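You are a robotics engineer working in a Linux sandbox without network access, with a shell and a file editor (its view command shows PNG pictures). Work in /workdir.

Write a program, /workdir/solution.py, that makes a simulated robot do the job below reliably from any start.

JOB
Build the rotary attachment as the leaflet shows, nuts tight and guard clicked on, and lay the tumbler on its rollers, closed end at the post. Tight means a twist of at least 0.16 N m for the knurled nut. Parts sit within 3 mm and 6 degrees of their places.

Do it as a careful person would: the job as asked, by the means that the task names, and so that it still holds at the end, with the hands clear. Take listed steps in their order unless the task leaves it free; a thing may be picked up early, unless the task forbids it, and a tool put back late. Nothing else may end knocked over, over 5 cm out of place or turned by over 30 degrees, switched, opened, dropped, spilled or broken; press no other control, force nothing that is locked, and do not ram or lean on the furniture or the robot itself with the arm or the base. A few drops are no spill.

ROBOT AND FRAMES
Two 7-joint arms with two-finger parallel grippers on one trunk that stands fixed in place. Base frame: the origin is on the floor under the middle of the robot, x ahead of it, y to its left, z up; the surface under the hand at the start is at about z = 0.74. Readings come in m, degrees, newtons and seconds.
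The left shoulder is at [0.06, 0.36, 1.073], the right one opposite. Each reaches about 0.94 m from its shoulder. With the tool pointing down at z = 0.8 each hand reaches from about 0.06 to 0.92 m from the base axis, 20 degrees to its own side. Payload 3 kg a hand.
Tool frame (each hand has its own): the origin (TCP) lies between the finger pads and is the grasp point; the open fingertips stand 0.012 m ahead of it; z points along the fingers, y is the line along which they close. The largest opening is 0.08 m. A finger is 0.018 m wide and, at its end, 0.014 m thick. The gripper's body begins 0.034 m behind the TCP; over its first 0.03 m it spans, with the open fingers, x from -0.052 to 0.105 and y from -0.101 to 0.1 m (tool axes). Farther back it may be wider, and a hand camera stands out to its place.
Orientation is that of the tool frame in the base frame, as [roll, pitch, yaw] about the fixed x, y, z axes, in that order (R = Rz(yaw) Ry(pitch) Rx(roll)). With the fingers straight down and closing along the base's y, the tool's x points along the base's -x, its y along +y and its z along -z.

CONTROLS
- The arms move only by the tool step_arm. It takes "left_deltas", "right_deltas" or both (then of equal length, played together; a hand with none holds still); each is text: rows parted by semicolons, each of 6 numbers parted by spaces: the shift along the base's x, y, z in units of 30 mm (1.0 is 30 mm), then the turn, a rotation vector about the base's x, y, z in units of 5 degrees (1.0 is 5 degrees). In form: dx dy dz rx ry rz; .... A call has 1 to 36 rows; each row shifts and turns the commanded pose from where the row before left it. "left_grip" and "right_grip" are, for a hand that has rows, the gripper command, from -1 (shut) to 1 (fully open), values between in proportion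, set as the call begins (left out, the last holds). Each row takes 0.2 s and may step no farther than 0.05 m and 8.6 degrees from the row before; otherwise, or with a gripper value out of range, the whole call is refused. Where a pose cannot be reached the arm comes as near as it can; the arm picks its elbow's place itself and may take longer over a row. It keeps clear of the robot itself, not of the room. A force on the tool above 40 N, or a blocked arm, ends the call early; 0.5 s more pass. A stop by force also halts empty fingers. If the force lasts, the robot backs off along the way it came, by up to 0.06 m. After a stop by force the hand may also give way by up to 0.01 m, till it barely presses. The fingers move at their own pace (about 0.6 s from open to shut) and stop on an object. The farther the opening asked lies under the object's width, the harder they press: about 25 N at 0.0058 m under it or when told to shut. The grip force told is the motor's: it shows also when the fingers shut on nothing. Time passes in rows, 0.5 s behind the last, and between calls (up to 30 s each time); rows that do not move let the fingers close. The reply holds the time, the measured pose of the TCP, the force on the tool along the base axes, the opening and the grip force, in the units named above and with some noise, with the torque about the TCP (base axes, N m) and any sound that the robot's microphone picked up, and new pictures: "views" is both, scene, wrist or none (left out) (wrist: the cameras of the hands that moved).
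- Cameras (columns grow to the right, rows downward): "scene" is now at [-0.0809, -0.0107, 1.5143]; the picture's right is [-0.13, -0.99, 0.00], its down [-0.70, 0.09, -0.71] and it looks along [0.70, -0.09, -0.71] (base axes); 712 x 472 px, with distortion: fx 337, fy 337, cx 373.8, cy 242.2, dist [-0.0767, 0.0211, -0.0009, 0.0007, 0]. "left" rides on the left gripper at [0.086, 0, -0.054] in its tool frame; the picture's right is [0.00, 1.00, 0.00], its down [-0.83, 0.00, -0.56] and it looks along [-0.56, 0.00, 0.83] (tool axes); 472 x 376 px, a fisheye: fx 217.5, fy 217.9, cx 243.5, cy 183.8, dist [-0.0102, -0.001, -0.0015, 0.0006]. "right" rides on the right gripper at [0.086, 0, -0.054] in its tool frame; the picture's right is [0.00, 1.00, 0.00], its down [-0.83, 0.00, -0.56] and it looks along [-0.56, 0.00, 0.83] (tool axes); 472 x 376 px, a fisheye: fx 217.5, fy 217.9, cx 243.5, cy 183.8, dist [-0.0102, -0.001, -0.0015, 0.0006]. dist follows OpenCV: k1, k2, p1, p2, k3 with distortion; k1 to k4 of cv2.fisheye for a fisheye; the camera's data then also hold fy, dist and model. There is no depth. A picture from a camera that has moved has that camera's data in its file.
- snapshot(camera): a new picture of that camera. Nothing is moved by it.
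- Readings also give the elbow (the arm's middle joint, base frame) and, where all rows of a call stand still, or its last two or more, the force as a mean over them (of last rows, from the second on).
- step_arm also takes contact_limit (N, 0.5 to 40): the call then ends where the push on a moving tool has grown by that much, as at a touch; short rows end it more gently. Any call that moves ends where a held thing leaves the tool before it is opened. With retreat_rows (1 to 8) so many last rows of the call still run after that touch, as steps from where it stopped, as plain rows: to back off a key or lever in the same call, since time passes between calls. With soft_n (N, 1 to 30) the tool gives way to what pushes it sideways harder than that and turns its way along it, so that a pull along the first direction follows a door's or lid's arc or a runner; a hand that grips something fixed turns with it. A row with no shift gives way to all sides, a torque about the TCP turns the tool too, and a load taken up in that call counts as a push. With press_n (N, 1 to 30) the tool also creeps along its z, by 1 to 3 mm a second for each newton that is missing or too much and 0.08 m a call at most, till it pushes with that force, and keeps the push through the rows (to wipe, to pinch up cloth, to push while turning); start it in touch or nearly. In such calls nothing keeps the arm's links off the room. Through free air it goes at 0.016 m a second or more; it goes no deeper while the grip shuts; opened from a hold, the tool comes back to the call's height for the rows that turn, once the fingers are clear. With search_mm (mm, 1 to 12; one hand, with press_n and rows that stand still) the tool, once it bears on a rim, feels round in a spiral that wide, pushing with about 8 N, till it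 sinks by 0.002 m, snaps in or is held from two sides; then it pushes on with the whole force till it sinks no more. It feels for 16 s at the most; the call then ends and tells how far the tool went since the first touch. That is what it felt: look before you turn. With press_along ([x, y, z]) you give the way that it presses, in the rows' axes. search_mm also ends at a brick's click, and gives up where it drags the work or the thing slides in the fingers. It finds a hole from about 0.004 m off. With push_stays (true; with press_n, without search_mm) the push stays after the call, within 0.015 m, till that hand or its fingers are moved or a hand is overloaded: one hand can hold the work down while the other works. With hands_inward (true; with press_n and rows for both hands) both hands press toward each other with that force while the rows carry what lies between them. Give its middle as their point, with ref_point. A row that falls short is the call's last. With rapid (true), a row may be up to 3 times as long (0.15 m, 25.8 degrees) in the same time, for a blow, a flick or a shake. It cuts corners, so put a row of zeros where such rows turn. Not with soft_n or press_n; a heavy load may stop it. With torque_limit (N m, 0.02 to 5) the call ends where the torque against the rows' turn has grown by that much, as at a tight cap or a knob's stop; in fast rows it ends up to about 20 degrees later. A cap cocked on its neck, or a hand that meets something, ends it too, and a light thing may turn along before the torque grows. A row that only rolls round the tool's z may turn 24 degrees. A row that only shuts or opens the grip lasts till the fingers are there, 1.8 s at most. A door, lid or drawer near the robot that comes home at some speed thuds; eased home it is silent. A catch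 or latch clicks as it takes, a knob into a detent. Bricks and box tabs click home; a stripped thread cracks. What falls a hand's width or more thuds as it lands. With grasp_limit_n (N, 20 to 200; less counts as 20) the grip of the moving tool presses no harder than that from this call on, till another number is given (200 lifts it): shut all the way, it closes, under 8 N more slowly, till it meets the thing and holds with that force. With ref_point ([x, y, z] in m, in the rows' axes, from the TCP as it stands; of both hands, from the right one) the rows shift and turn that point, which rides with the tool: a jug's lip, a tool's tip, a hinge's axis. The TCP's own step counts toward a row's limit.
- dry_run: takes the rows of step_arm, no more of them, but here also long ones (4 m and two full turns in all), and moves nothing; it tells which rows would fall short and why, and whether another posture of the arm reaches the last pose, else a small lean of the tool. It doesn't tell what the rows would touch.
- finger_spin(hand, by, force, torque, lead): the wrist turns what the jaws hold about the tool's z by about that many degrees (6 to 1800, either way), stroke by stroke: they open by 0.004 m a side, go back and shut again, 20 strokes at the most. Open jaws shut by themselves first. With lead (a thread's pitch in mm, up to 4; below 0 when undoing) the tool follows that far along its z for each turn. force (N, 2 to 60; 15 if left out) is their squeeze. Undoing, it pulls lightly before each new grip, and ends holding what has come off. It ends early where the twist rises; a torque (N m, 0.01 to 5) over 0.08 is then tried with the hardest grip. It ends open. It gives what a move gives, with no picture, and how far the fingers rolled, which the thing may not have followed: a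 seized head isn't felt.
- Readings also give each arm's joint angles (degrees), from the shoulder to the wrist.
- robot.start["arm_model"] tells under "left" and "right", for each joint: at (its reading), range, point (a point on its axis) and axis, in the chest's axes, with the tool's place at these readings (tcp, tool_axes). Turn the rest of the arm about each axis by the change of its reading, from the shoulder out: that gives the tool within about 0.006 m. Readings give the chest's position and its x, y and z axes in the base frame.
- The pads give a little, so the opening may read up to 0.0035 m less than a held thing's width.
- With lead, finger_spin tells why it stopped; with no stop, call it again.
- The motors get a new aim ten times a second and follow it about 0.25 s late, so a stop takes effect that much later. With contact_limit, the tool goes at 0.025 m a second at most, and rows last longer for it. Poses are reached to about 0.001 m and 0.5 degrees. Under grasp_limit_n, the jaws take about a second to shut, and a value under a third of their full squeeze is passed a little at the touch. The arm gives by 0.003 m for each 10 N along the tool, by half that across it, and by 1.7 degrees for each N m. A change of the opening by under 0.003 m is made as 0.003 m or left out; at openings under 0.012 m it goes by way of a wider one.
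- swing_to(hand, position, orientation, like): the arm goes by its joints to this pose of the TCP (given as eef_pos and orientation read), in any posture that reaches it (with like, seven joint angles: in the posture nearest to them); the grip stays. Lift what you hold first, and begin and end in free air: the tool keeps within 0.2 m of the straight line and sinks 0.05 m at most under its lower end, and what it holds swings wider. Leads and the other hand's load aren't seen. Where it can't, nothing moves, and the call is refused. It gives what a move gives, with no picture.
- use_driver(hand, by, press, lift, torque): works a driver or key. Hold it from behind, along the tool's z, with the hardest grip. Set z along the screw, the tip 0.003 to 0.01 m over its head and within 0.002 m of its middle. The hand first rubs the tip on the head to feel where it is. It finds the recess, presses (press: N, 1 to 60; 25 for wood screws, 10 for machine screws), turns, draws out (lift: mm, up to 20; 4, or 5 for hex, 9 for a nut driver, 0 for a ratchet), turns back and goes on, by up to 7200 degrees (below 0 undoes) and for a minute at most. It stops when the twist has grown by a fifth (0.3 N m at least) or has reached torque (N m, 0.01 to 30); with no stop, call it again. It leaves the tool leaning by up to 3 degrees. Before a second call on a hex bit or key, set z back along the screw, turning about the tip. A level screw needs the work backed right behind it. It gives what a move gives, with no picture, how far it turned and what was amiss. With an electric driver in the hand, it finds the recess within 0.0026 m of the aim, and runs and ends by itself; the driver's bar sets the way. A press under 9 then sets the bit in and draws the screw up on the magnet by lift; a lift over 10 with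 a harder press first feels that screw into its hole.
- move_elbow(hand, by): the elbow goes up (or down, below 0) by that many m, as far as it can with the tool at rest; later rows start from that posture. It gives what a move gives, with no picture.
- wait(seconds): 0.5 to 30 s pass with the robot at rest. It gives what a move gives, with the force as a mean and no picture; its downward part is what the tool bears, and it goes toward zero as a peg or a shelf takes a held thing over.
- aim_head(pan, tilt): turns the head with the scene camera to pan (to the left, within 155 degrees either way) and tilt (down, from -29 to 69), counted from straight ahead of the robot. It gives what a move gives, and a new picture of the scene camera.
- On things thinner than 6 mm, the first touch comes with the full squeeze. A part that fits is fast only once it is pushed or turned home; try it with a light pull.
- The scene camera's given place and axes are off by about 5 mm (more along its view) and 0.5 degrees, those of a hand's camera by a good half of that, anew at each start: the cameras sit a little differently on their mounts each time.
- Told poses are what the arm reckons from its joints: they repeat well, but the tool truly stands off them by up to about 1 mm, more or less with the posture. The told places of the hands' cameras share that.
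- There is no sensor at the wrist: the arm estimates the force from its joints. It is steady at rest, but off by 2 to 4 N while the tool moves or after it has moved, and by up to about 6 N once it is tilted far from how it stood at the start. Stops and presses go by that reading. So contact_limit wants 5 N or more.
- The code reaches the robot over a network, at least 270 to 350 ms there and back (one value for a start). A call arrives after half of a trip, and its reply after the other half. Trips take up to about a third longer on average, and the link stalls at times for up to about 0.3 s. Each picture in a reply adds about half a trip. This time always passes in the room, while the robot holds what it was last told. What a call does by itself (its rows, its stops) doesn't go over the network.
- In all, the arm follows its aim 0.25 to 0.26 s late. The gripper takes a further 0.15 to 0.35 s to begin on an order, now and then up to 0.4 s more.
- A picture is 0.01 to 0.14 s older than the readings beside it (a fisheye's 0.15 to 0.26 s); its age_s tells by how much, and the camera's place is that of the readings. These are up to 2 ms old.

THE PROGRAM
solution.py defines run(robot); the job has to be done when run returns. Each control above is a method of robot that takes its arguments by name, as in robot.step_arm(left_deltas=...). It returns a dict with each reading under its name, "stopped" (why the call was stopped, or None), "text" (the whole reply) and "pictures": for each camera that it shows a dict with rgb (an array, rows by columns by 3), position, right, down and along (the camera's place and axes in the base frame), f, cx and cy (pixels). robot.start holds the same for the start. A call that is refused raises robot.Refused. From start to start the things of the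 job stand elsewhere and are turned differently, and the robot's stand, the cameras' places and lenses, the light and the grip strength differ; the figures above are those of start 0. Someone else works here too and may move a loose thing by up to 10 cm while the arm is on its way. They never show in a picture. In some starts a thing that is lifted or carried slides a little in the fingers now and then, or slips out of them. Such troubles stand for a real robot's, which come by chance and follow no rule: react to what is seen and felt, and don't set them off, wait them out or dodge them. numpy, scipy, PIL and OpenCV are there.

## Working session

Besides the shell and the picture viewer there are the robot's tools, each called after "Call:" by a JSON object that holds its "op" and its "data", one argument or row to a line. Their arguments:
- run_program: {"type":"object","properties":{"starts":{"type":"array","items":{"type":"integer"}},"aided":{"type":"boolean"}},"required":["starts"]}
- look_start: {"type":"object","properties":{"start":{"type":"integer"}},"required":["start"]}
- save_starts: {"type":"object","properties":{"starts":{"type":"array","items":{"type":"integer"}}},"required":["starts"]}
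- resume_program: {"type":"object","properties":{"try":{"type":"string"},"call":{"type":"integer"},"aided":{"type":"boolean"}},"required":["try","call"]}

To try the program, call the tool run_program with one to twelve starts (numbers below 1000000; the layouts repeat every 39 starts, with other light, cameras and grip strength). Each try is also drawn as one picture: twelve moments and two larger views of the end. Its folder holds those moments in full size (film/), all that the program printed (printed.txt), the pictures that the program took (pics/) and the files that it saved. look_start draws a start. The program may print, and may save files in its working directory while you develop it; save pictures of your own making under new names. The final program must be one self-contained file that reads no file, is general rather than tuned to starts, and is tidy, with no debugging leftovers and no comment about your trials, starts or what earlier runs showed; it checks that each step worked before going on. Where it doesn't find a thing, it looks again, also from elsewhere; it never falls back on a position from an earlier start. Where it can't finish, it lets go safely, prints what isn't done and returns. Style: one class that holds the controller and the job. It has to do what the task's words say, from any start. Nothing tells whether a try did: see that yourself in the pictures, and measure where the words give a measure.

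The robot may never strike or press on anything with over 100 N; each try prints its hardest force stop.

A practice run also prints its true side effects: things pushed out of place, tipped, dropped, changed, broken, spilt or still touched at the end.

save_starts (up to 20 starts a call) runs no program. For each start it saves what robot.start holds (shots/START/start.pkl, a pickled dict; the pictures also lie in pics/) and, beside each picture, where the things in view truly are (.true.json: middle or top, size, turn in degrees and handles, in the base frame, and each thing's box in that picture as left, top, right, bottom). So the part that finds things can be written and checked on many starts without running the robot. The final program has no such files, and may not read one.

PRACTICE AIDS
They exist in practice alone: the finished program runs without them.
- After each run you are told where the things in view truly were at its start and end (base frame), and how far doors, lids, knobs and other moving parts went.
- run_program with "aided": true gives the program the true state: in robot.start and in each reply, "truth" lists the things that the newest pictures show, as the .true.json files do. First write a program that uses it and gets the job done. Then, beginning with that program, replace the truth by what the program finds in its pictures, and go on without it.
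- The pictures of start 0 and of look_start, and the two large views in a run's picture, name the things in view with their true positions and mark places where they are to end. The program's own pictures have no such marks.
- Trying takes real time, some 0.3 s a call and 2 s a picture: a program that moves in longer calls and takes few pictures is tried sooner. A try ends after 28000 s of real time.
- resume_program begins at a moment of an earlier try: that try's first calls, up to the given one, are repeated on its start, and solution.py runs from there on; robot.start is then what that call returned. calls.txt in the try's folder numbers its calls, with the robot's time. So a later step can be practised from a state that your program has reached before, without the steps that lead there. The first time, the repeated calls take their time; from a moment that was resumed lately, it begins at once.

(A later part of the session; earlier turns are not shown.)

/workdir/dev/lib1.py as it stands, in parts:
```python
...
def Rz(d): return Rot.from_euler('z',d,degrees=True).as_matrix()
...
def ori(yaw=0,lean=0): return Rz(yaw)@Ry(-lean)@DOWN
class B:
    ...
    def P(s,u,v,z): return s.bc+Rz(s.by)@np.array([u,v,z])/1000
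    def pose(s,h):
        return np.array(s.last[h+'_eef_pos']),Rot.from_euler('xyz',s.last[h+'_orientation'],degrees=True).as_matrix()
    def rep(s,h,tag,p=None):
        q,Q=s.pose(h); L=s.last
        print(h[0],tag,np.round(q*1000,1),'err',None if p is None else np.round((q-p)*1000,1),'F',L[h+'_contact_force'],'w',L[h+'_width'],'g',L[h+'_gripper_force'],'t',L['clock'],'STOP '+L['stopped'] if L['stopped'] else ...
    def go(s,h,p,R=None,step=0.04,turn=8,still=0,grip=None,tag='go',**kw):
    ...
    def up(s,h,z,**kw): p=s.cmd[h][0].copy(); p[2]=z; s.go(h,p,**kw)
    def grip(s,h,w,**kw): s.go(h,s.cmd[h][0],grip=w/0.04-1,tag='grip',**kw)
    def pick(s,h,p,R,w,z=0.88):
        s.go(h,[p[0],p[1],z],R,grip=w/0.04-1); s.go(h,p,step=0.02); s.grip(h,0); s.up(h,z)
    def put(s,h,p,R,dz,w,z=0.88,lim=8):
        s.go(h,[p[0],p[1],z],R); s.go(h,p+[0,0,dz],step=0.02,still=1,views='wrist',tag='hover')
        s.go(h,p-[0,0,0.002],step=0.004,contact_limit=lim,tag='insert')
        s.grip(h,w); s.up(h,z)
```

View /workdir/dev/m.png

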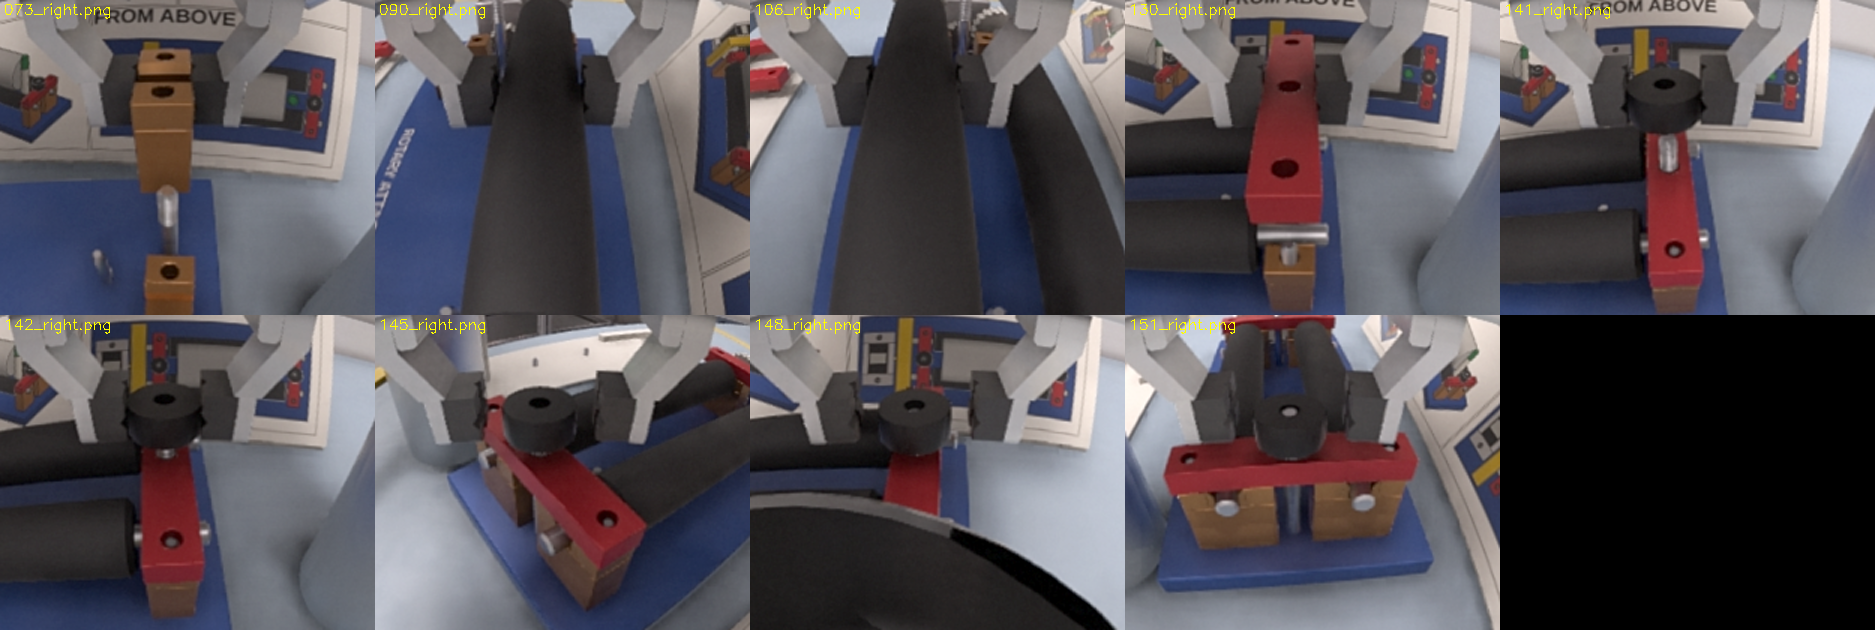

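View /workdir/runs/008_start0/film.png

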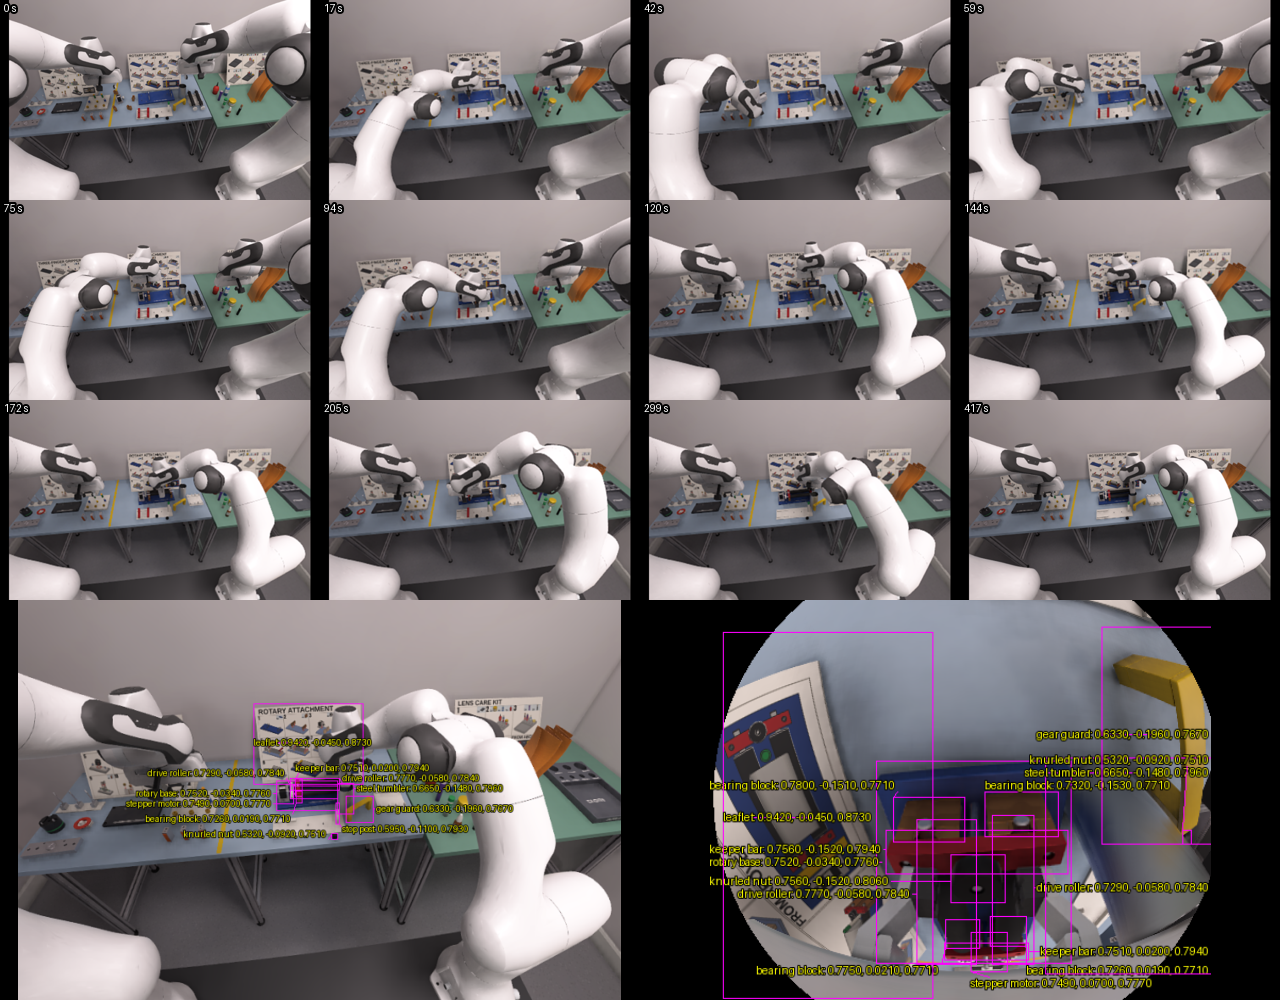

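```bash
cd /workdir
cat dev/lib1.py > solution.py; cat >> solution.py <<'EOF'
def both(b,L,R,**kw):
    n=1; D={}
    for h,(p,Q) in (('left',L),('right',R)):
        p0,R0=b.cmd[h]; D[h]=(np.array(p)-p0,Rot.from_matrix(Q@R0.T).as_rotvec(degrees=True))
        n=max(n,math.ceil(np.linalg.norm(D[h][0])/0.048),math.ceil(np.linalg.norm(D[h][1])/8.4))
    a={h+'_deltas':';'.join([' '.join('%.4f'%v for v in np.r_[d/n/.03,w/n/5])]*n+['0 0 0 0 0 0']) for h,(d,w) in D.items()}
    b.last=b.r.step_arm(**a,**kw)
    for h,(p,Q) in (('left',L),('right',R)):
        b.cmd[h]=(np.array(p),Q) if np.linalg.norm(b.pose(h)[0]-p)<0.005 else b.pose(h)
        b.rep(h,'both',np.array(p))
def run(robot):
    b=B(robot); T=robot.start['truth']
    T=T['things'] if isinstance(T,dict) else T
    g=lambda n:[t for t in T if t['name']==n]
    bx,by,_=g('rotary base')[0]['centre']
    both(b,([bx-.08,by+.28,.95],ori(0)),([bx-.10,by-.08,.95],ori(0)),views='both')
    both(b,([min(bx+.06,.84),by+.28,.95],ori(0)),([min(bx,.78),by-.24,.96],ori(0)),views='wrist')
    both(b,([min(bx-.03,.76),by+.14,.92],ori(-70)),([bx-.09,by-.27,.95],ori(70)),views='wrist')
    both(b,([.62,by+.33,.97],ori(-30)),([bx-.07,by-.10,.92],ori(70)),views='wrist')
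    for t in g('knurled nut'):
        x,y,z=t['centre']
        b.go('right',[x,y,.875],ori(0),step=.048,turn=8.4,still=1,views='wrist')
EOF
```

```text
(no output)
```

Call:
{"op": "run_program", "data": {
  "starts": [1,2,3,6,7,37],
  "aided": true
}}

```text
start 1: the program ran to its end; ended at 17 s after 6 calls; force stops 0; side effects: none; picture: runs/009_start1/film.png
truly, at the start (base frame, m): rotary base middle [0.798, 0.16, 0.776], turned -88.0 degrees; bearing block middle [0.854, 0.353, 0.757], turned 159.0 degrees; bearing block middle [0.629, 0.372, 0.757], turned -12.0 degrees; bearing block middle [0.727, 0.374, 0.757], turned 123.0 degrees; bearing block middle [0.59, 0.522, 0.757], turned -1.0 degrees; stepper motor middle [0.7, 0.469, 0.763], turned -167.0 degrees; drive roller middle [0.732, -0.101, 0.763], turned -90.0 degrees; drive roller middle [0.732, -0.159, 0.763], turned -90.0 degrees; keeper bar middle [0.648, 0.29, 0.758], turned -102.0 degrees; keeper bar middle [0.645, 0.25, 0.758], turned -90.0 degrees; stop post middle [0.645, 0.09, 0.793], turned 0.0 degrees; steel tumbler middle [0.816, -0.035, 0.796], turned -9.0 degrees; knurled nut middle [0.611, 0.151, 0.752], turned -24.0 degrees; knurled nut middle [0.699, 0.138, 0.748], turned 69.0 degrees; gear guard middle [0.628, 0.008, 0.767], turned 6.0 degrees; dropper bottle middle [0.555, -0.32, 0.784], turned -90.0 degrees
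truly, at the end (base frame, m): rotary base middle [0.798, 0.16, 0.776], turned -88.0 degrees; bearing block middle [0.854, 0.353, 0.757], turned 159.0 degrees; bearing block middle [0.629, 0.372, 0.757], turned -12.0 degrees; bearing block middle [0.727, 0.374, 0.757], turned 123.0 degrees; bearing block middle [0.59, 0.522, 0.757], turned -1.0 degrees; stepper motor middle [0.7, 0.469, 0.763], turned -167.0 degrees; drive roller middle [0.732, -0.101, 0.763], turned -90.0 degrees; drive roller middle [0.732, -0.159, 0.763], turned -90.0 degrees; keeper bar middle [0.648, 0.29, 0.758], turned -102.0 degrees; keeper bar middle [0.645, 0.25, 0.758], turned -90.0 degrees; stop post middle [0.645, 0.09, 0.793], turned 0.0 degrees; steel tumbler middle [0.816, -0.035, 0.796], turned -9.0 degrees; knurled nut middle [0.611, 0.151, 0.752], turned -24.0 degrees; knurled nut middle [0.699, 0.138, 0.748], turned 69.0 degrees; gear guard middle [0.628, 0.008, 0.767], turned 6.0 degrees; gripper finger middle [0.645, 0.56, 0.764], turned 8.0 degrees
l both [717.6 440.2 949.5] err [-0.4  0.2 -0.5] F [0.3, 0.4, -3.0] w 0.0799 g 0.1 t 2.5  
r both [697.7  80.2 950.6] err [-0.3  0.2  0.6] F [-1.2, 2.2, -1.5] w 0.0799 g 0.2 t 2.5  
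l both [839.8 439.9 950. ] err [-0.2 -0.1  0. ] F [-0.5, 0.0, -1.3] w 0.0799 g 0.1 t 5.0  
r both [779.5 -80.  960.5] err [-0.5 -0.   0.5] F [-1.2, 2.0, -0.9] w 0.0799 g 0.1 t 5.0  
l both [759.8 299.  919.7] err [-0.2 -1.  -0.3] F [1.2, -0.9, -0.8] w 0.0799 g 0.1 t 8.2  
r both [ 707.4 -109.5  950.2] err [-0.6  0.5  0.2] F [-1.3, 1.3, -0.6] w 0.0799 g 0.2 t 8.2  
l both [619.6 489.5 970. ] err [-0.4 -0.5  0. ] F [0.8, -1.2, -0.1] w 0.0799 g 0.0 t 11.1  
r both [727.2  59.6 920.2] err [-0.8 -0.4  0.2] F [-1.1, 2.1, -0.6] w 0.0799 g 0.1 t 11.1  
r go [610.3 150.6 875.4] err [-0.7 -0.4  0.4] F [0.1, 2.1, -0.4] w 0.0799 g 0.1 t 14.2  
r go [696.8 136.7 874.8] err [-2.2 -1.3 -0.2] F [-2.7, 1.3, -0.5] w 0.0799 g 0.1 t 16.4

start 2: the program ran to its end; ended at 16 s after 6 calls; force stops 0; side effects: none; picture: runs/009_start2/film.png
truly, at the start (base frame, m): rotary base middle [0.801, 0.054, 0.776], turned -96.0 degrees; bearing block middle [0.629, 0.205, 0.757], turned 73.0 degrees; bearing block middle [0.741, 0.31, 0.757], turned -54.0 degrees; bearing block middle [0.833, 0.244, 0.757], turned 123.0 degrees; bearing block middle [0.813, 0.303, 0.757], turned 144.0 degrees; stepper motor middle [0.638, 0.293, 0.763], turned 157.0 degrees; drive roller middle [0.732, -0.251, 0.763], turned -90.0 degrees; drive roller middle [0.732, -0.309, 0.763], turned -90.0 degrees; keeper bar middle [0.645, 0.147, 0.758], turned -87.0 degrees; keeper bar middle [0.645, 0.1, 0.758], turned -90.0 degrees; stop post middle [0.645, -0.06, 0.793], turned 0.0 degrees; steel tumbler middle [0.671, -0.171, 0.796], turned 29.0 degrees; knurled nut middle [0.66, 0.051, 0.752], turned -2.0 degrees; knurled nut middle [0.594, -0.045, 0.75], turned -79.0 degrees;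 gear guard middle [0.592, -0.192, 0.767], turned -173.0 degrees; gripper finger middle [0.645, 0.41, 0.764], turned 8.0 degrees
truly, at the end (base frame, m): rotary base middle [0.801, 0.054, 0.776], turned -96.0 degrees; bearing block middle [0.629, 0.205, 0.757], turned 73.0 degrees; bearing block middle [0.741, 0.31, 0.757], turned -54.0 degrees; bearing block middle [0.833, 0.244, 0.757], turned 123.0 degrees; bearing block middle [0.813, 0.303, 0.757], turned 144.0 degrees; stepper motor middle [0.638, 0.293, 0.763], turned 157.0 degrees; drive roller middle [0.732, -0.251, 0.763], turned -90.0 degrees; drive roller middle [0.732, -0.309, 0.763], turned -90.0 degrees; keeper bar middle [0.645, 0.147, 0.758], turned -87.0 degrees; keeper bar middle [0.645, 0.1, 0.758], turned -90.0 degrees; stop post middle [0.645, -0.06, 0.793], turned 0.0 degrees; steel tumbler middle [0.671, -0.171, 0.796], turned 29.0 degrees; knurled nut middle [0.66, 0.051, 0.752], turned -2.0 degrees; knurled nut middle [0.594, -0.045, 0.75], turned -79.0 degrees; gear guard middle [0.592, -0.192, 0.767], turned -173.0 degrees; gripper finger middle [0.645, 0.41, 0.764], turned 8.0 degrees
l both [720.4 334.  949.5] err [-0.6  0.  -0.5] F [-0.2, 0.6, 0.7] w 0.0801 g 0.1 t 2.3  
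r both [700.9 -26.2 949.4] err [-0.1 -0.2 -0.6] F [-1.5, 0.1, 1.1] w 0.0801 g 0.0 t 2.3  
l both [839.5 334.  949.6] err [-0.5  0.  -0.4] F [-1.2, -0.1, 0.6] w 0.0801 g 0.0 t 4.8  
r both [ 779.8 -186.4  959.3] err [-0.2 -0.4 -0.7] F [0.2, -1.0, -0.7] w 0.0801 g 0.0 t 4.8  
l both [759.5 192.7 920.1] err [-0.5 -1.3  0.1] F [-1.8, 1.2, 0.0] w 0.0801 g 0.1 t 8.1  
r both [ 710.2 -216.2  949.5] err [-0.8 -0.2 -0.5] F [1.6, 0.3, -0.7] w 0.0801 g 0.1 t 8.1  
l both [620.2 383.9 969.7] err [ 0.2 -0.1 -0.3] F [-1.9, 1.3, 0.0] w 0.0801 g 0.1 t 10.9  
r both [729.8 -45.6 919.3] err [-1.2  0.4 -0.7] F [0.0, -0.6, -1.5] w 0.0801 g 0.0 t 10.9  
r go [659.1  50.7 874.7] err [-0.9 -0.3 -0.3] F [-0.4, -0.7, 1.0] w 0.0801 g 0.0 t 14.1  
r go [593.5 -45.3 874.6] err [-0.5 -0.3 -0.4] F [1.3, 0.6, -1.1] w 0.0801 g 0.1 t 16.1

start 3: the program ran to its end; ended at 16 s after 6 calls; force stops 0; side effects: none; picture: runs/009_start3/film.png
truly, at the start (base frame, m): rotary base middle [0.8, 0.017, 0.776], turned -88.0 degrees; bearing block middle [0.821, 0.33, 0.757], turned -164.0 degrees; bearing block middle [0.753, 0.299, 0.757], turned 96.0 degrees; bearing block middle [0.593, 0.266, 0.757], turned 75.0 degrees; bearing block middle [0.611, 0.324, 0.757], turned 82.0 degrees; stepper motor middle [0.926, 0.281, 0.763], turned 107.0 degrees; drive roller middle [0.732, -0.251, 0.763], turned -90.0 degrees; drive roller middle [0.732, -0.309, 0.763], turned -90.0 degrees; keeper bar middle [0.647, 0.159, 0.758], turned -90.0 degrees; keeper bar middle [0.647, 0.071, 0.75], turned -93.0 degrees; stop post middle [0.645, -0.06, 0.793], turned 0.0 degrees; steel tumbler middle [0.844, -0.185, 0.796], turned 6.0 degrees; knurled nut middle [0.643, 0.114, 0.752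], turned 163.0 degrees; knurled nut middle [0.688, -0.036, 0.752], turned 13.0 degrees; gear guard middle [0.66, -0.162, 0.767], turned -96.0 degrees; gripper finger middle [0.645, 0.41, 0.764], turned 8.0 degrees
truly, at the end (base frame, m): rotary base middle [0.8, 0.017, 0.776], turned -88.0 degrees; bearing block middle [0.821, 0.33, 0.757], turned -164.0 degrees; bearing block middle [0.753, 0.299, 0.757], turned 96.0 degrees; bearing block middle [0.593, 0.266, 0.757], turned 75.0 degrees; bearing block middle [0.611, 0.324, 0.757], turned 82.0 degrees; stepper motor middle [0.926, 0.281, 0.763], turned 107.0 degrees; drive roller middle [0.732, -0.251, 0.763], turned -90.0 degrees; drive roller middle [0.732, -0.309, 0.763], turned -90.0 degrees; keeper bar middle [0.647, 0.159, 0.758], turned -90.0 degrees; keeper bar middle [0.647, 0.071, 0.75], turned -93.0 degrees; stop post middle [0.645, -0.06, 0.793], turned 0.0 degrees; steel tumbler middle [0.844, -0.185, 0.796], turned 6.0 degrees; knurled nut middle [0.643, 0.114, 0.752], turned 163.0 degrees; knurled nut middle [0.688, -0.036, 0.752], turned 13.0 degrees; gear guard middle [0.66, -0.162, 0.767], turned -96.0 degrees; gripper finger middle [0.645, 0.41, 0.764], turned 8.0 degrees
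l both [720.5 297.2 950.1] err [0.5 0.2 0.1] F [-0.6, 0.1, -0.4] w 0.08 g 0.1 t 2.3  
r both [699.6 -62.8 950.4] err [-0.4  0.2  0.4] F [-1.0, 0.7, 1.1] w 0.08 g 0.1 t 2.3  
l both [839.9 296.8 949.6] err [-0.1 -0.2 -0.4] F [2.0, 0.2, 0.7] w 0.08 g 0.2 t 4.8  
r both [ 779.3 -223.1  960.2] err [-0.7 -0.1  0.2] F [-2.8, 0.7, 1.6] w 0.08 g 0.0 t 4.8  
l both [760.1 156.5 920. ] err [ 0.1 -0.5  0. ] F [-0.1, 0.0, -0.6] w 0.08 g 0.1 t 8.1  
r both [ 709.7 -252.5  950.4] err [-0.3  0.5  0.4] F [0.0, 1.6, 1.5] w 0.08 g 0.0 t 8.1  
l both [620.3 347.  970.3] err [ 0.3 -0.   0.3] F [0.0, -0.7, -1.1] w 0.08 g 0.0 t 10.7  
r both [728.7 -82.5 920.6] err [-1.3  0.5  0.6] F [-2.0, 0.4, 2.6] w 0.08 g 0.1 t 10.7  
r go [641.9 114.4 875.7] err [-1.1  0.4  0.7] F [-2.7, -0.2, 1.1] w 0.08 g 0.0 t 13.9  
r go [686.4 -36.1 875.6] err [-1.6 -0.1  0.6] F [-1.1, 2.7, 2.2] w 0.08 g 0.0 t 16.1

start 6: the program ran to its end; ended at 16 s after 6 calls; force stops 0; side effects: none; picture: runs/009_start6/film.png
truly, at the start (base frame, m): rotary base middle [0.801, 0.154, 0.776], turned -85.0 degrees; bearing block middle [0.691, 0.451, 0.757], turned 58.0 degrees; bearing block middle [0.669, 0.307, 0.757], turned 118.0 degrees; bearing block middle [0.798, 0.39, 0.757], turned -40.0 degrees; bearing block middle [0.738, 0.411, 0.757], turned -179.0 degrees; stepper motor middle [0.946, 0.365, 0.763], turned -72.0 degrees; drive roller middle [0.732, -0.151, 0.763], turned -90.0 degrees; drive roller middle [0.732, -0.209, 0.763], turned -90.0 degrees; keeper bar middle [0.645, 0.25, 0.758], turned -90.0 degrees; keeper bar middle [0.646, 0.202, 0.758], turned -88.0 degrees; stop post middle [0.645, 0.04, 0.793], turned 0.0 degrees; steel tumbler middle [0.762, -0.068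, 0.796], turned -36.0 degrees; knurled nut middle [0.696, 0.074, 0.75], turned 123.0 degrees; knurled nut middle [0.631, 0.095, 0.752], turned -6.0 degrees; gear guard middle [0.635, -0.061, 0.767], turned 143.0 degrees; gripper finger middle [0.645, 0.51, 0.764], turned 8.0 degrees
truly, at the end (base frame, m): rotary base middle [0.801, 0.154, 0.776], turned -85.0 degrees; bearing block middle [0.691, 0.451, 0.757], turned 58.0 degrees; bearing block middle [0.669, 0.307, 0.757], turned 118.0 degrees; bearing block middle [0.798, 0.39, 0.757], turned -40.0 degrees; bearing block middle [0.738, 0.411, 0.757], turned -179.0 degrees; stepper motor middle [0.946, 0.365, 0.763], turned -72.0 degrees; drive roller middle [0.732, -0.151, 0.763], turned -90.0 degrees; drive roller middle [0.732, -0.209, 0.763], turned -90.0 degrees; keeper bar middle [0.645, 0.25, 0.758], turned -90.0 degrees; keeper bar middle [0.646, 0.202, 0.758], turned -88.0 degrees; stop post middle [0.645, 0.04, 0.793], turned 0.0 degrees; steel tumbler middle [0.762, -0.068, 0.796], turned -36.0 degrees; knurled nut middle [0.696, 0.074, 0.75], turned 123.0 degrees; knurled nut middle [0.631, 0.095, 0.752], turned -6.0 degrees; gear guard middle [0.635, -0.061, 0.767], turned 143.0 degrees; gripper finger middle [0.645, 0.51, 0.764], turned 8.0 degrees
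l both [720.7 434.1 949.6] err [-0.3  0.1 -0.4] F [0.1, 0.3, -0.4] w 0.08 g 0.1 t 2.6  
r both [700.8  74.3 950.1] err [-0.2  0.3  0.1] F [-0.4, -1.0, -0.2] w 0.08 g 0.1 t 2.6  
l both [839.8 434.2 949.6] err [-0.2  0.2 -0.4] F [1.9, 0.2, 1.0] w 0.08 g 0.1 t 5.1  
r both [779.9 -85.6 960.9] err [-0.1  0.4  0.9] F [0.0, -0.4, -1.3] w 0.08 g 0.0 t 5.1  
l both [759.8 294.  920. ] err [-0.2 -0.   0. ] F [0.2, -0.7, -0.2] w 0.08 g 0.1 t 8.3  
r both [ 710.7 -115.7  950.8] err [-0.3  0.3  0.8] F [0.3, 0.3, -0.8] w 0.08 g 0.1 t 8.3  
l both [620.2 484.  970. ] err [0.2 0.  0. ] F [-0.4, 0.0, 0.3] w 0.08 g 0.1 t 11.1  
r both [730.4  54.5 920.1] err [-0.6  0.5  0.1] F [0.3, -0.5, -0.2] w 0.08 g 0.0 t 11.1  
r go [695.9  73.6 875.2] err [-0.1 -0.4  0.2] F [0.2, 0.3, 0.2] w 0.08 g 0.1 t 14.3  
r go [630.1  94.7 875.4] err [-0.9 -0.3  0.4] F [2.4, -0.2, -0.6] w 0.08 g 0.1 t 16.0

start 7: the program ran to its end; ended at 16 s after 6 calls; force stops 0; side effects: none; picture: runs/009_start7/film.png
truly, at the start (base frame, m): rotary base middle [0.802, 0.107, 0.776], turned -85.0 degrees; bearing block middle [0.695, 0.391, 0.757], turned -74.0 degrees; bearing block middle [0.911, 0.406, 0.757], turned 50.0 degrees; bearing block middle [0.652, 0.317, 0.757], turned -35.0 degrees; bearing block middle [0.744, 0.337, 0.757], turned 67.0 degrees; stepper motor middle [0.793, 0.409, 0.763], turned -71.0 degrees; drive roller middle [0.732, -0.151, 0.763], turned -90.0 degrees; drive roller middle [0.732, -0.209, 0.763], turned -90.0 degrees; keeper bar middle [0.642, 0.244, 0.758], turned -92.0 degrees; keeper bar middle [0.645, 0.2, 0.758], turned -90.0 degrees; stop post middle [0.645, 0.04, 0.793], turned 0.0 degrees; steel tumbler middle [0.761, -0.087, 0.796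], turned 4.0 degrees; knurled nut middle [0.699, 0.1, 0.749], turned 13.0 degrees; knurled nut middle [0.579, 0.103, 0.747], turned 61.0 degrees; gear guard middle [0.636, -0.061, 0.767], turned 174.0 degrees; inspection torch middle [0.715, -0.37, 0.787], turned -90.0 degrees
truly, at the end (base frame, m): rotary base middle [0.802, 0.107, 0.776], turned -85.0 degrees; bearing block middle [0.695, 0.391, 0.757], turned -74.0 degrees; bearing block middle [0.911, 0.406, 0.757], turned 50.0 degrees; bearing block middle [0.652, 0.317, 0.757], turned -35.0 degrees; bearing block middle [0.744, 0.337, 0.757], turned 67.0 degrees; stepper motor middle [0.793, 0.409, 0.763], turned -71.0 degrees; drive roller middle [0.732, -0.151, 0.763], turned -90.0 degrees; drive roller middle [0.732, -0.209, 0.763], turned -90.0 degrees; keeper bar middle [0.642, 0.244, 0.758], turned -92.0 degrees; keeper bar middle [0.645, 0.2, 0.758], turned -90.0 degrees; stop post middle [0.645, 0.04, 0.793], turned 0.0 degrees; steel tumbler middle [0.761, -0.087, 0.796], turned 4.0 degrees; knurled nut middle [0.699, 0.1, 0.749], turned 13.0 degrees; knurled nut middle [0.579, 0.103, 0.747], turned 61.0 degrees; gear guard middle [0.636, -0.061, 0.767], turned 174.0 degrees; gripper finger middle [0.645, 0.51, 0.764], turned 8.0 degrees
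l both [722.1 386.6 950.1] err [ 0.1 -0.4  0.1] F [-0.1, -1.4, -1.2] w 0.08 g 0.0 t 2.3  
r both [701.8  27.1 949.9] err [-0.2  0.1 -0.1] F [-1.2, 1.9, -0.4] w 0.08 g 0.0 t 2.3  
l both [840.4 386.3 950.1] err [ 0.4 -0.7  0.1] F [0.0, -1.3, -0.3] w 0.08 g 0.0 t 4.8  
r both [ 780.  -133.1  960. ] err [ 0.  -0.1  0. ] F [0.1, 1.3, -1.3] w 0.08 g 0.0 t 4.8  
l both [760.4 246.4 920.7] err [ 0.4 -0.6  0.7] F [0.2, 0.9, 1.7] w 0.08 g 0.0 t 8.0  
r both [ 711.2 -162.9  950.1] err [-0.8  0.1  0.1] F [-0.8, 1.3, 0.1] w 0.08 g 0.0 t 8.0  
l both [620.2 436.3 970.8] err [ 0.2 -0.7  0.8] F [1.3, -2.0, -0.9] w 0.08 g 0.2 t 10.8  
r both [731.5   7.7 920.1] err [-0.5  0.7  0.1] F [-1.3, -0.3, -1.1] w 0.08 g 0.1 t 10.8  
r go [698.1 100.2 875.5] err [-0.9  0.2  0.5] F [-0.7, -0.2, -0.9] w 0.08 g 0.0 t 14.0  
r go [577.4 102.7 875.1] err [-1.6 -0.3  0.1] F [-0.6, 0.9, -1.6] w 0.08 g 0.0 t 16.0

start 37: the program ran to its end; ended at 16 s after 6 calls; force stops 0; side effects: none; picture: runs/009_start37/film.png
truly, at the start (base frame, m): rotary base middle [0.848, 0.064, 0.776], turned -94.0 degrees; bearing block middle [0.783, 0.377, 0.757], turned 75.0 degrees; bearing block middle [0.928, 0.313, 0.757], turned 75.0 degrees; bearing block middle [0.679, 0.281, 0.757], turned -63.0 degrees; bearing block middle [0.724, 0.379, 0.757], turned 58.0 degrees; stepper motor middle [0.756, 0.276, 0.763], turned 89.0 degrees; drive roller middle [0.782, -0.201, 0.763], turned -90.0 degrees; drive roller middle [0.782, -0.259, 0.763], turned -90.0 degrees; keeper bar middle [0.695, 0.2, 0.758], turned -90.0 degrees; keeper bar middle [0.694, 0.135, 0.758], turned -89.0 degrees; stop post middle [0.695, -0.01, 0.793], turned 0.0 degrees; steel tumbler middle [0.791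, -0.129, 0.796], turned 10.0 degrees; knurled nut middle [0.634, 0.079, 0.747], turned 56.0 degrees; knurled nut middle [0.692, 0.073, 0.752], turned -1.0 degrees; gear guard middle [0.713, -0.092, 0.767], turned 163.0 degrees; dropper bottle middle [0.605, -0.42, 0.784], turned -90.0 degrees
truly, at the end (base frame, m): rotary base middle [0.848, 0.064, 0.776], turned -94.0 degrees; bearing block middle [0.783, 0.377, 0.757], turned 75.0 degrees; bearing block middle [0.928, 0.313, 0.757], turned 75.0 degrees; bearing block middle [0.679, 0.281, 0.757], turned -63.0 degrees; bearing block middle [0.724, 0.379, 0.757], turned 58.0 degrees; stepper motor middle [0.756, 0.276, 0.763], turned 89.0 degrees; drive roller middle [0.782, -0.201, 0.763], turned -90.0 degrees; drive roller middle [0.782, -0.259, 0.763], turned -90.0 degrees; keeper bar middle [0.695, 0.2, 0.758], turned -90.0 degrees; keeper bar middle [0.694, 0.135, 0.758], turned -89.0 degrees; stop post middle [0.695, -0.01, 0.793], turned 0.0 degrees; steel tumbler middle [0.791, -0.129, 0.796], turned 10.0 degrees; knurled nut middle [0.634, 0.079, 0.747], turned 56.0 degrees; knurled nut middle [0.692, 0.073, 0.752], turned -1.0 degrees; gear guard middle [0.713, -0.092, 0.767], turned 163.0 degrees; gripper finger middle [0.695, 0.46, 0.764], turned 8.0 degrees
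l both [767.3 344.7 949.9] err [-0.7  0.7 -0.1] F [0.7, 0.2, 1.1] w 0.08 g 0.1 t 2.5  
r both [747.1 -16.3 949.7] err [-0.9 -0.3 -0.3] F [0.4, -0.7, -0.4] w 0.08 g 0.0 t 2.5  
l both [840.1 344.1 950.3] err [0.1 0.1 0.3] F [2.0, 2.1, 0.0] w 0.08 g 0.0 t 4.9  
r both [ 779.6 -176.9  959.8] err [-0.4 -0.9 -0.2] F [-0.3, -1.3, -0.5] w 0.08 g 0.1 t 4.9  
l both [759.6 203.5 920.1] err [-0.4 -0.5  0.1] F [1.4, -0.6, -1.1] w 0.08 g 0.1 t 8.1  
r both [ 759.  -205.9  950.3] err [1.  0.1 0.3] F [0.3, -0.5, -0.6] w 0.08 g 0.1 t 8.1  
l both [619.5 393.8 970.1] err [-0.5 -0.2  0.1] F [1.3, -0.7, -1.3] w 0.08 g 0.1 t 10.8  
r both [777.7 -36.4 919.8] err [-0.3 -0.4 -0.2] F [-0.2, -0.4, -2.5] w 0.08 g 0.0 t 10.8  
r go [633.8  78.8 875.2] err [-0.2 -0.2  0.2] F [0.5, -0.5, -0.7] w 0.08 g 0.0 t 14.0  
r go [692.3  72.3 874.9] err [ 0.3 -0.7 -0.1] F [-0.4, -0.9, -1.2] w 0.08 g 0.1 t 15.6
```

```bash
cd /workdir; ls -l --time-style=full-iso runs/ | tail -7; for d in runs/009* runs/01*; do ls -l --time-style=full-iso $d/pics/000_left.png $d/film.png | awk '{print $7,$9}'; done
```

```text
drwxr-xr-x 4 agent agent 4096 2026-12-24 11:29:46.334935815 +0000 008_start0
drwxr-xr-x 4 agent agent 4096 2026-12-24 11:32:12.678942811 +0000 009_start1
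drwxr-xr-x 4 agent agent 4096 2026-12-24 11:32:30.698943673 +0000 009_start2
drwxr-xr-x 4 agent agent 4096 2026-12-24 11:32:15.154942930 +0000 009_start3
drwxr-xr-x 4 agent agent 4096 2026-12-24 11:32:15.102942927 +0000 009_start37
drwxr-xr-x 4 agent agent 4096 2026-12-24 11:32:30.518943664 +0000 009_start6
drwxr-xr-x 4 agent agent 4096 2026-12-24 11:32:14.738942910 +0000 009_start7
00:00:00.000000000 runs/009_start1/film.png
00:00:00.000000000 runs/009_start1/pics/000_left.png
00:00:00.000000000 runs/009_start2/film.png
00:00:00.000000000 runs/009_start2/pics/000_left.png
00:00:00.000000000 runs/009_start3/film.png
00:00:00.000000000 runs/009_start3/pics/000_left.png
00:00:00.000000000 runs/009_start37/film.png
00:00:00.000000000 runs/009_start37/pics/000_left.png
00:00:00.000000000 runs/009_start6/film.png
00:00:00.000000000 runs/009_start6/pics/000_left.png
00:00:00.000000000 runs/009_start7/film.png
00:00:00.000000000 runs/009_start7/pics/000_left.pngls: cannot access 'runs/01*/pics/000_left.png': No such file or directory
ls: cannot access 'runs/01*/film.png': No such file or directory
```

```bash
cd /workdir
cat dev/lib1.py > solution.py; cat >> solution.py <<'EOF'
def raw(b,h,rows,tag,grip=None,**kw):
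    if grip is not None: kw[h+'_grip']=grip/0.04-1
    t=b.last['clock']
    b.last=L=b.r.step_arm(**{h+'_deltas':';'.join(' '.join('%.4f'%v for v in r) for r in rows)},**kw)
    q,Q=b.pose(h); yaw=np.degrees(np.arctan2(-Q[0,1],Q[1,1]))
    print(tag,np.round(q*1000,1),'yaw %.1f'%yaw,'F',L[h+'_contact_force'],'T',L[h+'_wrist_torque'],'w',L[h+'_width'],'g',L[h+'_gripper_force'],'dt %.1f'%(L['clock']-t),(L['stopped'] or '')[:90])
    b.cmd[h]=(q,Q); return yaw
def run(robot):
    b=B(robot); y0=b.by+90; Z=[0]*6
    b.go('right',[.55,-.4,1.0],ori(0))
    h='left'
    b.pick(h,[.5545,-.023,.760],ori(0),.045,.9)
    p=b.P(-54,0,88); b.go(h,[p[0],p[1],.9],ori(90)); b.go(h,p+[0,0,.006],step=.02)
    b.go(h,p-[0,0,.012],step=.003,contact_limit=6,tag='touch')
    for k in range(5):
        raw(b,h,[Z]+[[0,0,-.0021,0,0,-4.5]]*12,'turn',grip=.0185,torque_limit=0.25)
        raw(b,h,[Z]+[[0,0,0,0,0,4.5]]*12,'back',grip=.031)
    c=b.cmd[h][0]
    b.go(h,c,ori(30)); b.go(h,c+[0,0,.001],ori(30,20),views='wrist')
    for k in range(11):
        y=raw(b,h,[Z]+[[0,0,-.0007,0,0,-1.6]]*12,'lturn',grip=.0185,torque_limit=0.3)
        st=b.last['stopped']
        n=max(1,math.ceil((30-y)/24)); raw(b,h,[Z]+[[0,0,0,0,0,(30-y)/5/n]]*n+[Z],'lback',grip=.031,rapid=True)
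        if st and k>5: break
    raw(b,h,[Z],'shut',grip=0.0185,views='wrist')
    for k in range(6): raw(b,h,[[0,0,0,0,0,-0.3]]*2,'slow')
    raw(b,h,[Z],'open',grip=0.035)
    b.up(h,.95)
    # guard
    g=np.array([.6338,-.1962,.801])+Rz(31.4)@np.array([0,.030,0])
    b.go(h,[g[0],g[1],.95],ori(-58.6)); b.pick(h,g,ori(-58.6),.04,.95)
    p=b.P(-80,30,75); b.go(h,[p[0],p[1],.95],ori(y0)); b.go(h,p+[0,0,.016],step=.03,still=1,views='wrist')
    for k in range(7): raw(b,h,[[0,0,-.1,0,0,0]],'gdown'); print('   ',[l for l in b.last['text'].split('\n') if 'sound' in l or 'click' in l])
    b.grip(h,.03); b.up(h,.84); b.grip(h,0); b.go(h,b.P(-80,0,86),ori(y0-90))
    for k in range(6): raw(b,h,[[0,0,-.085,0,0,0]],'gpress'); print('   ',[l for l in b.last['text'].split('\n') if 'sound' in l or 'click' in l],[k for k in b.last if not k.startswith(('left','right'))])
    b.up(h,.9,views='wrist',grip=1); b.go(h,[.55,.35,1.0],ori(0))
    h='right'
    b.pick(h,[.595,-.11,.837],ori(0),.04,.95); b.put(h,b.P(90.3,0,14+92),ori(y0),.03,.035,.95)
EOF
```

```text
(no output)
```

Call:
{"op": "run_program", "data": {
  "starts": [0]
}}

```text
start 0: the program ran to its end; ended at 204 s after 86 calls; force stops 0; side effects: none; picture: runs/010_start0/film.png
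truly, at the start (base frame, m): rotary base middle [0.756, -0.031, 0.776], turned -86.0 degrees; bearing block middle [0.753, 0.145, 0.757], turned 77.0 degrees; bearing block middle [0.656, 0.171, 0.757], turned 151.0 degrees; bearing block middle [0.66, 0.276, 0.757], turned -53.0 degrees; bearing block middle [0.843, 0.292, 0.757], turned -27.0 degrees; stepper motor middle [0.76, 0.247, 0.763], turned -71.0 degrees; drive roller middle [0.682, -0.301, 0.763], turned -90.0 degrees; drive roller middle [0.682, -0.359, 0.763], turned -90.0 degrees; keeper bar middle [0.595, 0.1, 0.758], turned -90.0 degrees; keeper bar middle [0.592, 0.036, 0.758], turned -92.0 degrees; stop post middle [0.595, -0.11, 0.793], turned 0.0 degrees; steel tumbler middle [0.739, -0.234, 0.796], turned -13.0 degrees; knurled nut middle [0.554, -0.023, 0.752], turned -52.0 degrees; knurled nut middle [0.532, -0.092, 0.751], turned -94.0 degrees; gear guard middle [0.633, -0.196, 0.767], turned 31.0 degrees; gripper finger middle [0.595, 0.36, 0.764], turned 8.0 degrees
truly, at the end (base frame, m): rotary base middle [0.756, -0.031, 0.776], turned -86.0 degrees; bearing block middle [0.753, 0.145, 0.757], turned 77.0 degrees; bearing block middle [0.656, 0.171, 0.757], turned 151.0 degrees; bearing block middle [0.66, 0.276, 0.757], turned -53.0 degrees; bearing block middle [0.843, 0.292, 0.757], turned -27.0 degrees; stepper motor middle [0.76, 0.247, 0.763], turned -71.0 degrees; drive roller middle [0.682, -0.301, 0.763], turned -90.0 degrees; drive roller middle [0.682, -0.359, 0.763], turned -90.0 degrees; keeper bar middle [0.595, 0.1, 0.758], turned -90.0 degrees; keeper bar middle [0.592, 0.036, 0.758], turned -92.0 degrees; stop post middle [0.762, -0.121, 0.802], turned 4.0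 degrees; steel tumbler middle [0.739, -0.234, 0.796], turned -13.0 degrees; knurled nut middle [0.752, 0.023, 0.806], turned 39.0 degrees; knurled nut middle [0.532, -0.092, 0.751], turned -94.0 degrees; gear guard middle [0.802, 0.048, 0.775], turned 90.0 degrees; leaflet middle [0.954, -0.047, 0.873], turned -90.0 degrees
 169.6  
l go [780.9  51.1 833.6] err [ 2.9  2.3 -6.4] F [0.8, -0.3, -0.2] w 0.03 g 0.0 t 170.7  
l grip [781.   51.3 833.8] err [0.1 0.2 0.2] F [1.1, -0.3, 0.3] w 0.0 g 19.5 t 172.3  
l go [750.4  49.4 826.7] err [-0.9  0.1  0.7] F [0.6, -1.5, -0.3] w 0.0 g 19.4 t 175.6  
gpress [750.6  49.6 824.5] yaw -86.5 F [-0.2, -0.5, 0.1] T [-0.05, 0.04, 0.08] w 0.0 g 19.6 dt 1.0 
    [] ['stopped', 'text', 'clock', 'chest position', 'chest axes', 'head pan, tilt', 'pictures']
gpress [750.4  49.7 821.2] yaw -86.5 F [0.2, -0.4, 1.1] T [0.05, -0.05, -0.04] w 0.0 g 19.8 dt 1.1 
    [] ['stopped', 'text', 'clock', 'chest position', 'chest axes', 'head pan, tilt', 'pictures']
gpress [750.5  49.5 821. ] yaw -86.5 F [-1.6, -0.1, 4.0] T [0.02, -0.1, -0.08] w 0.0 g 19.9 dt 1.1 
    [] ['stopped', 'text', 'clock', 'chest position', 'chest axes', 'head pan, tilt', 'pictures']
gpress [750.6  49.4 820.9] yaw -86.5 F [-3.1, 0.6, 7.9] T [0.04, -0.09, -0.09] w 0.0 g 19.5 dt 1.1 
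    [] ['stopped', 'text', 'clock', 'chest position', 'chest axes', 'head pan, tilt', 'pictures']
gpress [750.8  49.4 820.7] yaw -86.5 F [-5.3, 0.1, 13.2] T [0.05, -0.07, -0.08] w 0.0 g 19.9 dt 1.1 
    [] ['stopped', 'text', 'clock', 'chest position', 'chest axes', 'head pan, tilt', 'pictures']
gpress [751.5  49.2 820.8] yaw -86.5 F [-5.0, -0.2, 16.6] T [0.09, 0.0, -0.05] w 0.0 g 19.4 dt 1.0 
    [] ['stopped', 'text', 'clock', 'chest position', 'chest axes', 'head pan, tilt', 'pictures']
l go [750.6  50.6 890.8] err [-0.9  1.4 -9.2] F [0.8, 0.1, -0.8] w 0.0799 g 0.1 t 183.4  
l go [550.4 349.1 999. ] err [ 0.4 -0.9 -1. ] F [0.5, 0.4, -0.9] w 0.0799 g 0.0 t 186.8  
r go [ 594.  -109.6  949.5] err [-1.   0.4 -0.5] F [-0.2, -1.3, 2.1] w 0.0399 g 0.0 t 189.2  
r go [ 594.2 -110.5  837.5] err [-0.8 -0.5  0.5] F [-0.5, 0.3, 3.4] w 0.0399 g 0.1 t 191.3  
r grip [ 594.3 -110.8  837.4] err [-0.7 -0.8  0.4] F [-0.6, 0.2, 3.5] w 0.0132 g 24.8 t 192.9  
r go [ 594.6 -110.6  950.9] err [-0.4 -0.6  0.9] F [-0.2, -0.8, 2.4] w 0.0132 g 24.6 t 194.4  
r go [ 761.5 -121.   950.9] err [-0.7 -0.4  0.9] F [-1.0, -1.8, 2.3] w 0.0132 g 24.9 t 196.2  
r hover [ 761.8 -121.4  876.8] err [-0.4 -0.8  0.8] F [0.9, -0.5, 2.0] w 0.0132 g 25.3 t 198.1  
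r insert [ 761.8 -121.1  846.1] err [-0.4 -0.5  2.1] F [-1.6, -1.7, 5.4] w 0.0132 g 24.4 t 200.9  
r grip [ 761.7 -121.1  846. ] err [-0.5 -0.5  2. ] F [-0.3, -1.4, 1.7] w 0.035 g 0.0 t 202.8  
r go [ 761.9 -121.5  949.5] err [-0.3 -0.9 -0.5] F [-0.8, -1.1, 1.3] w 0.035 g 0.1 t 204.3
```

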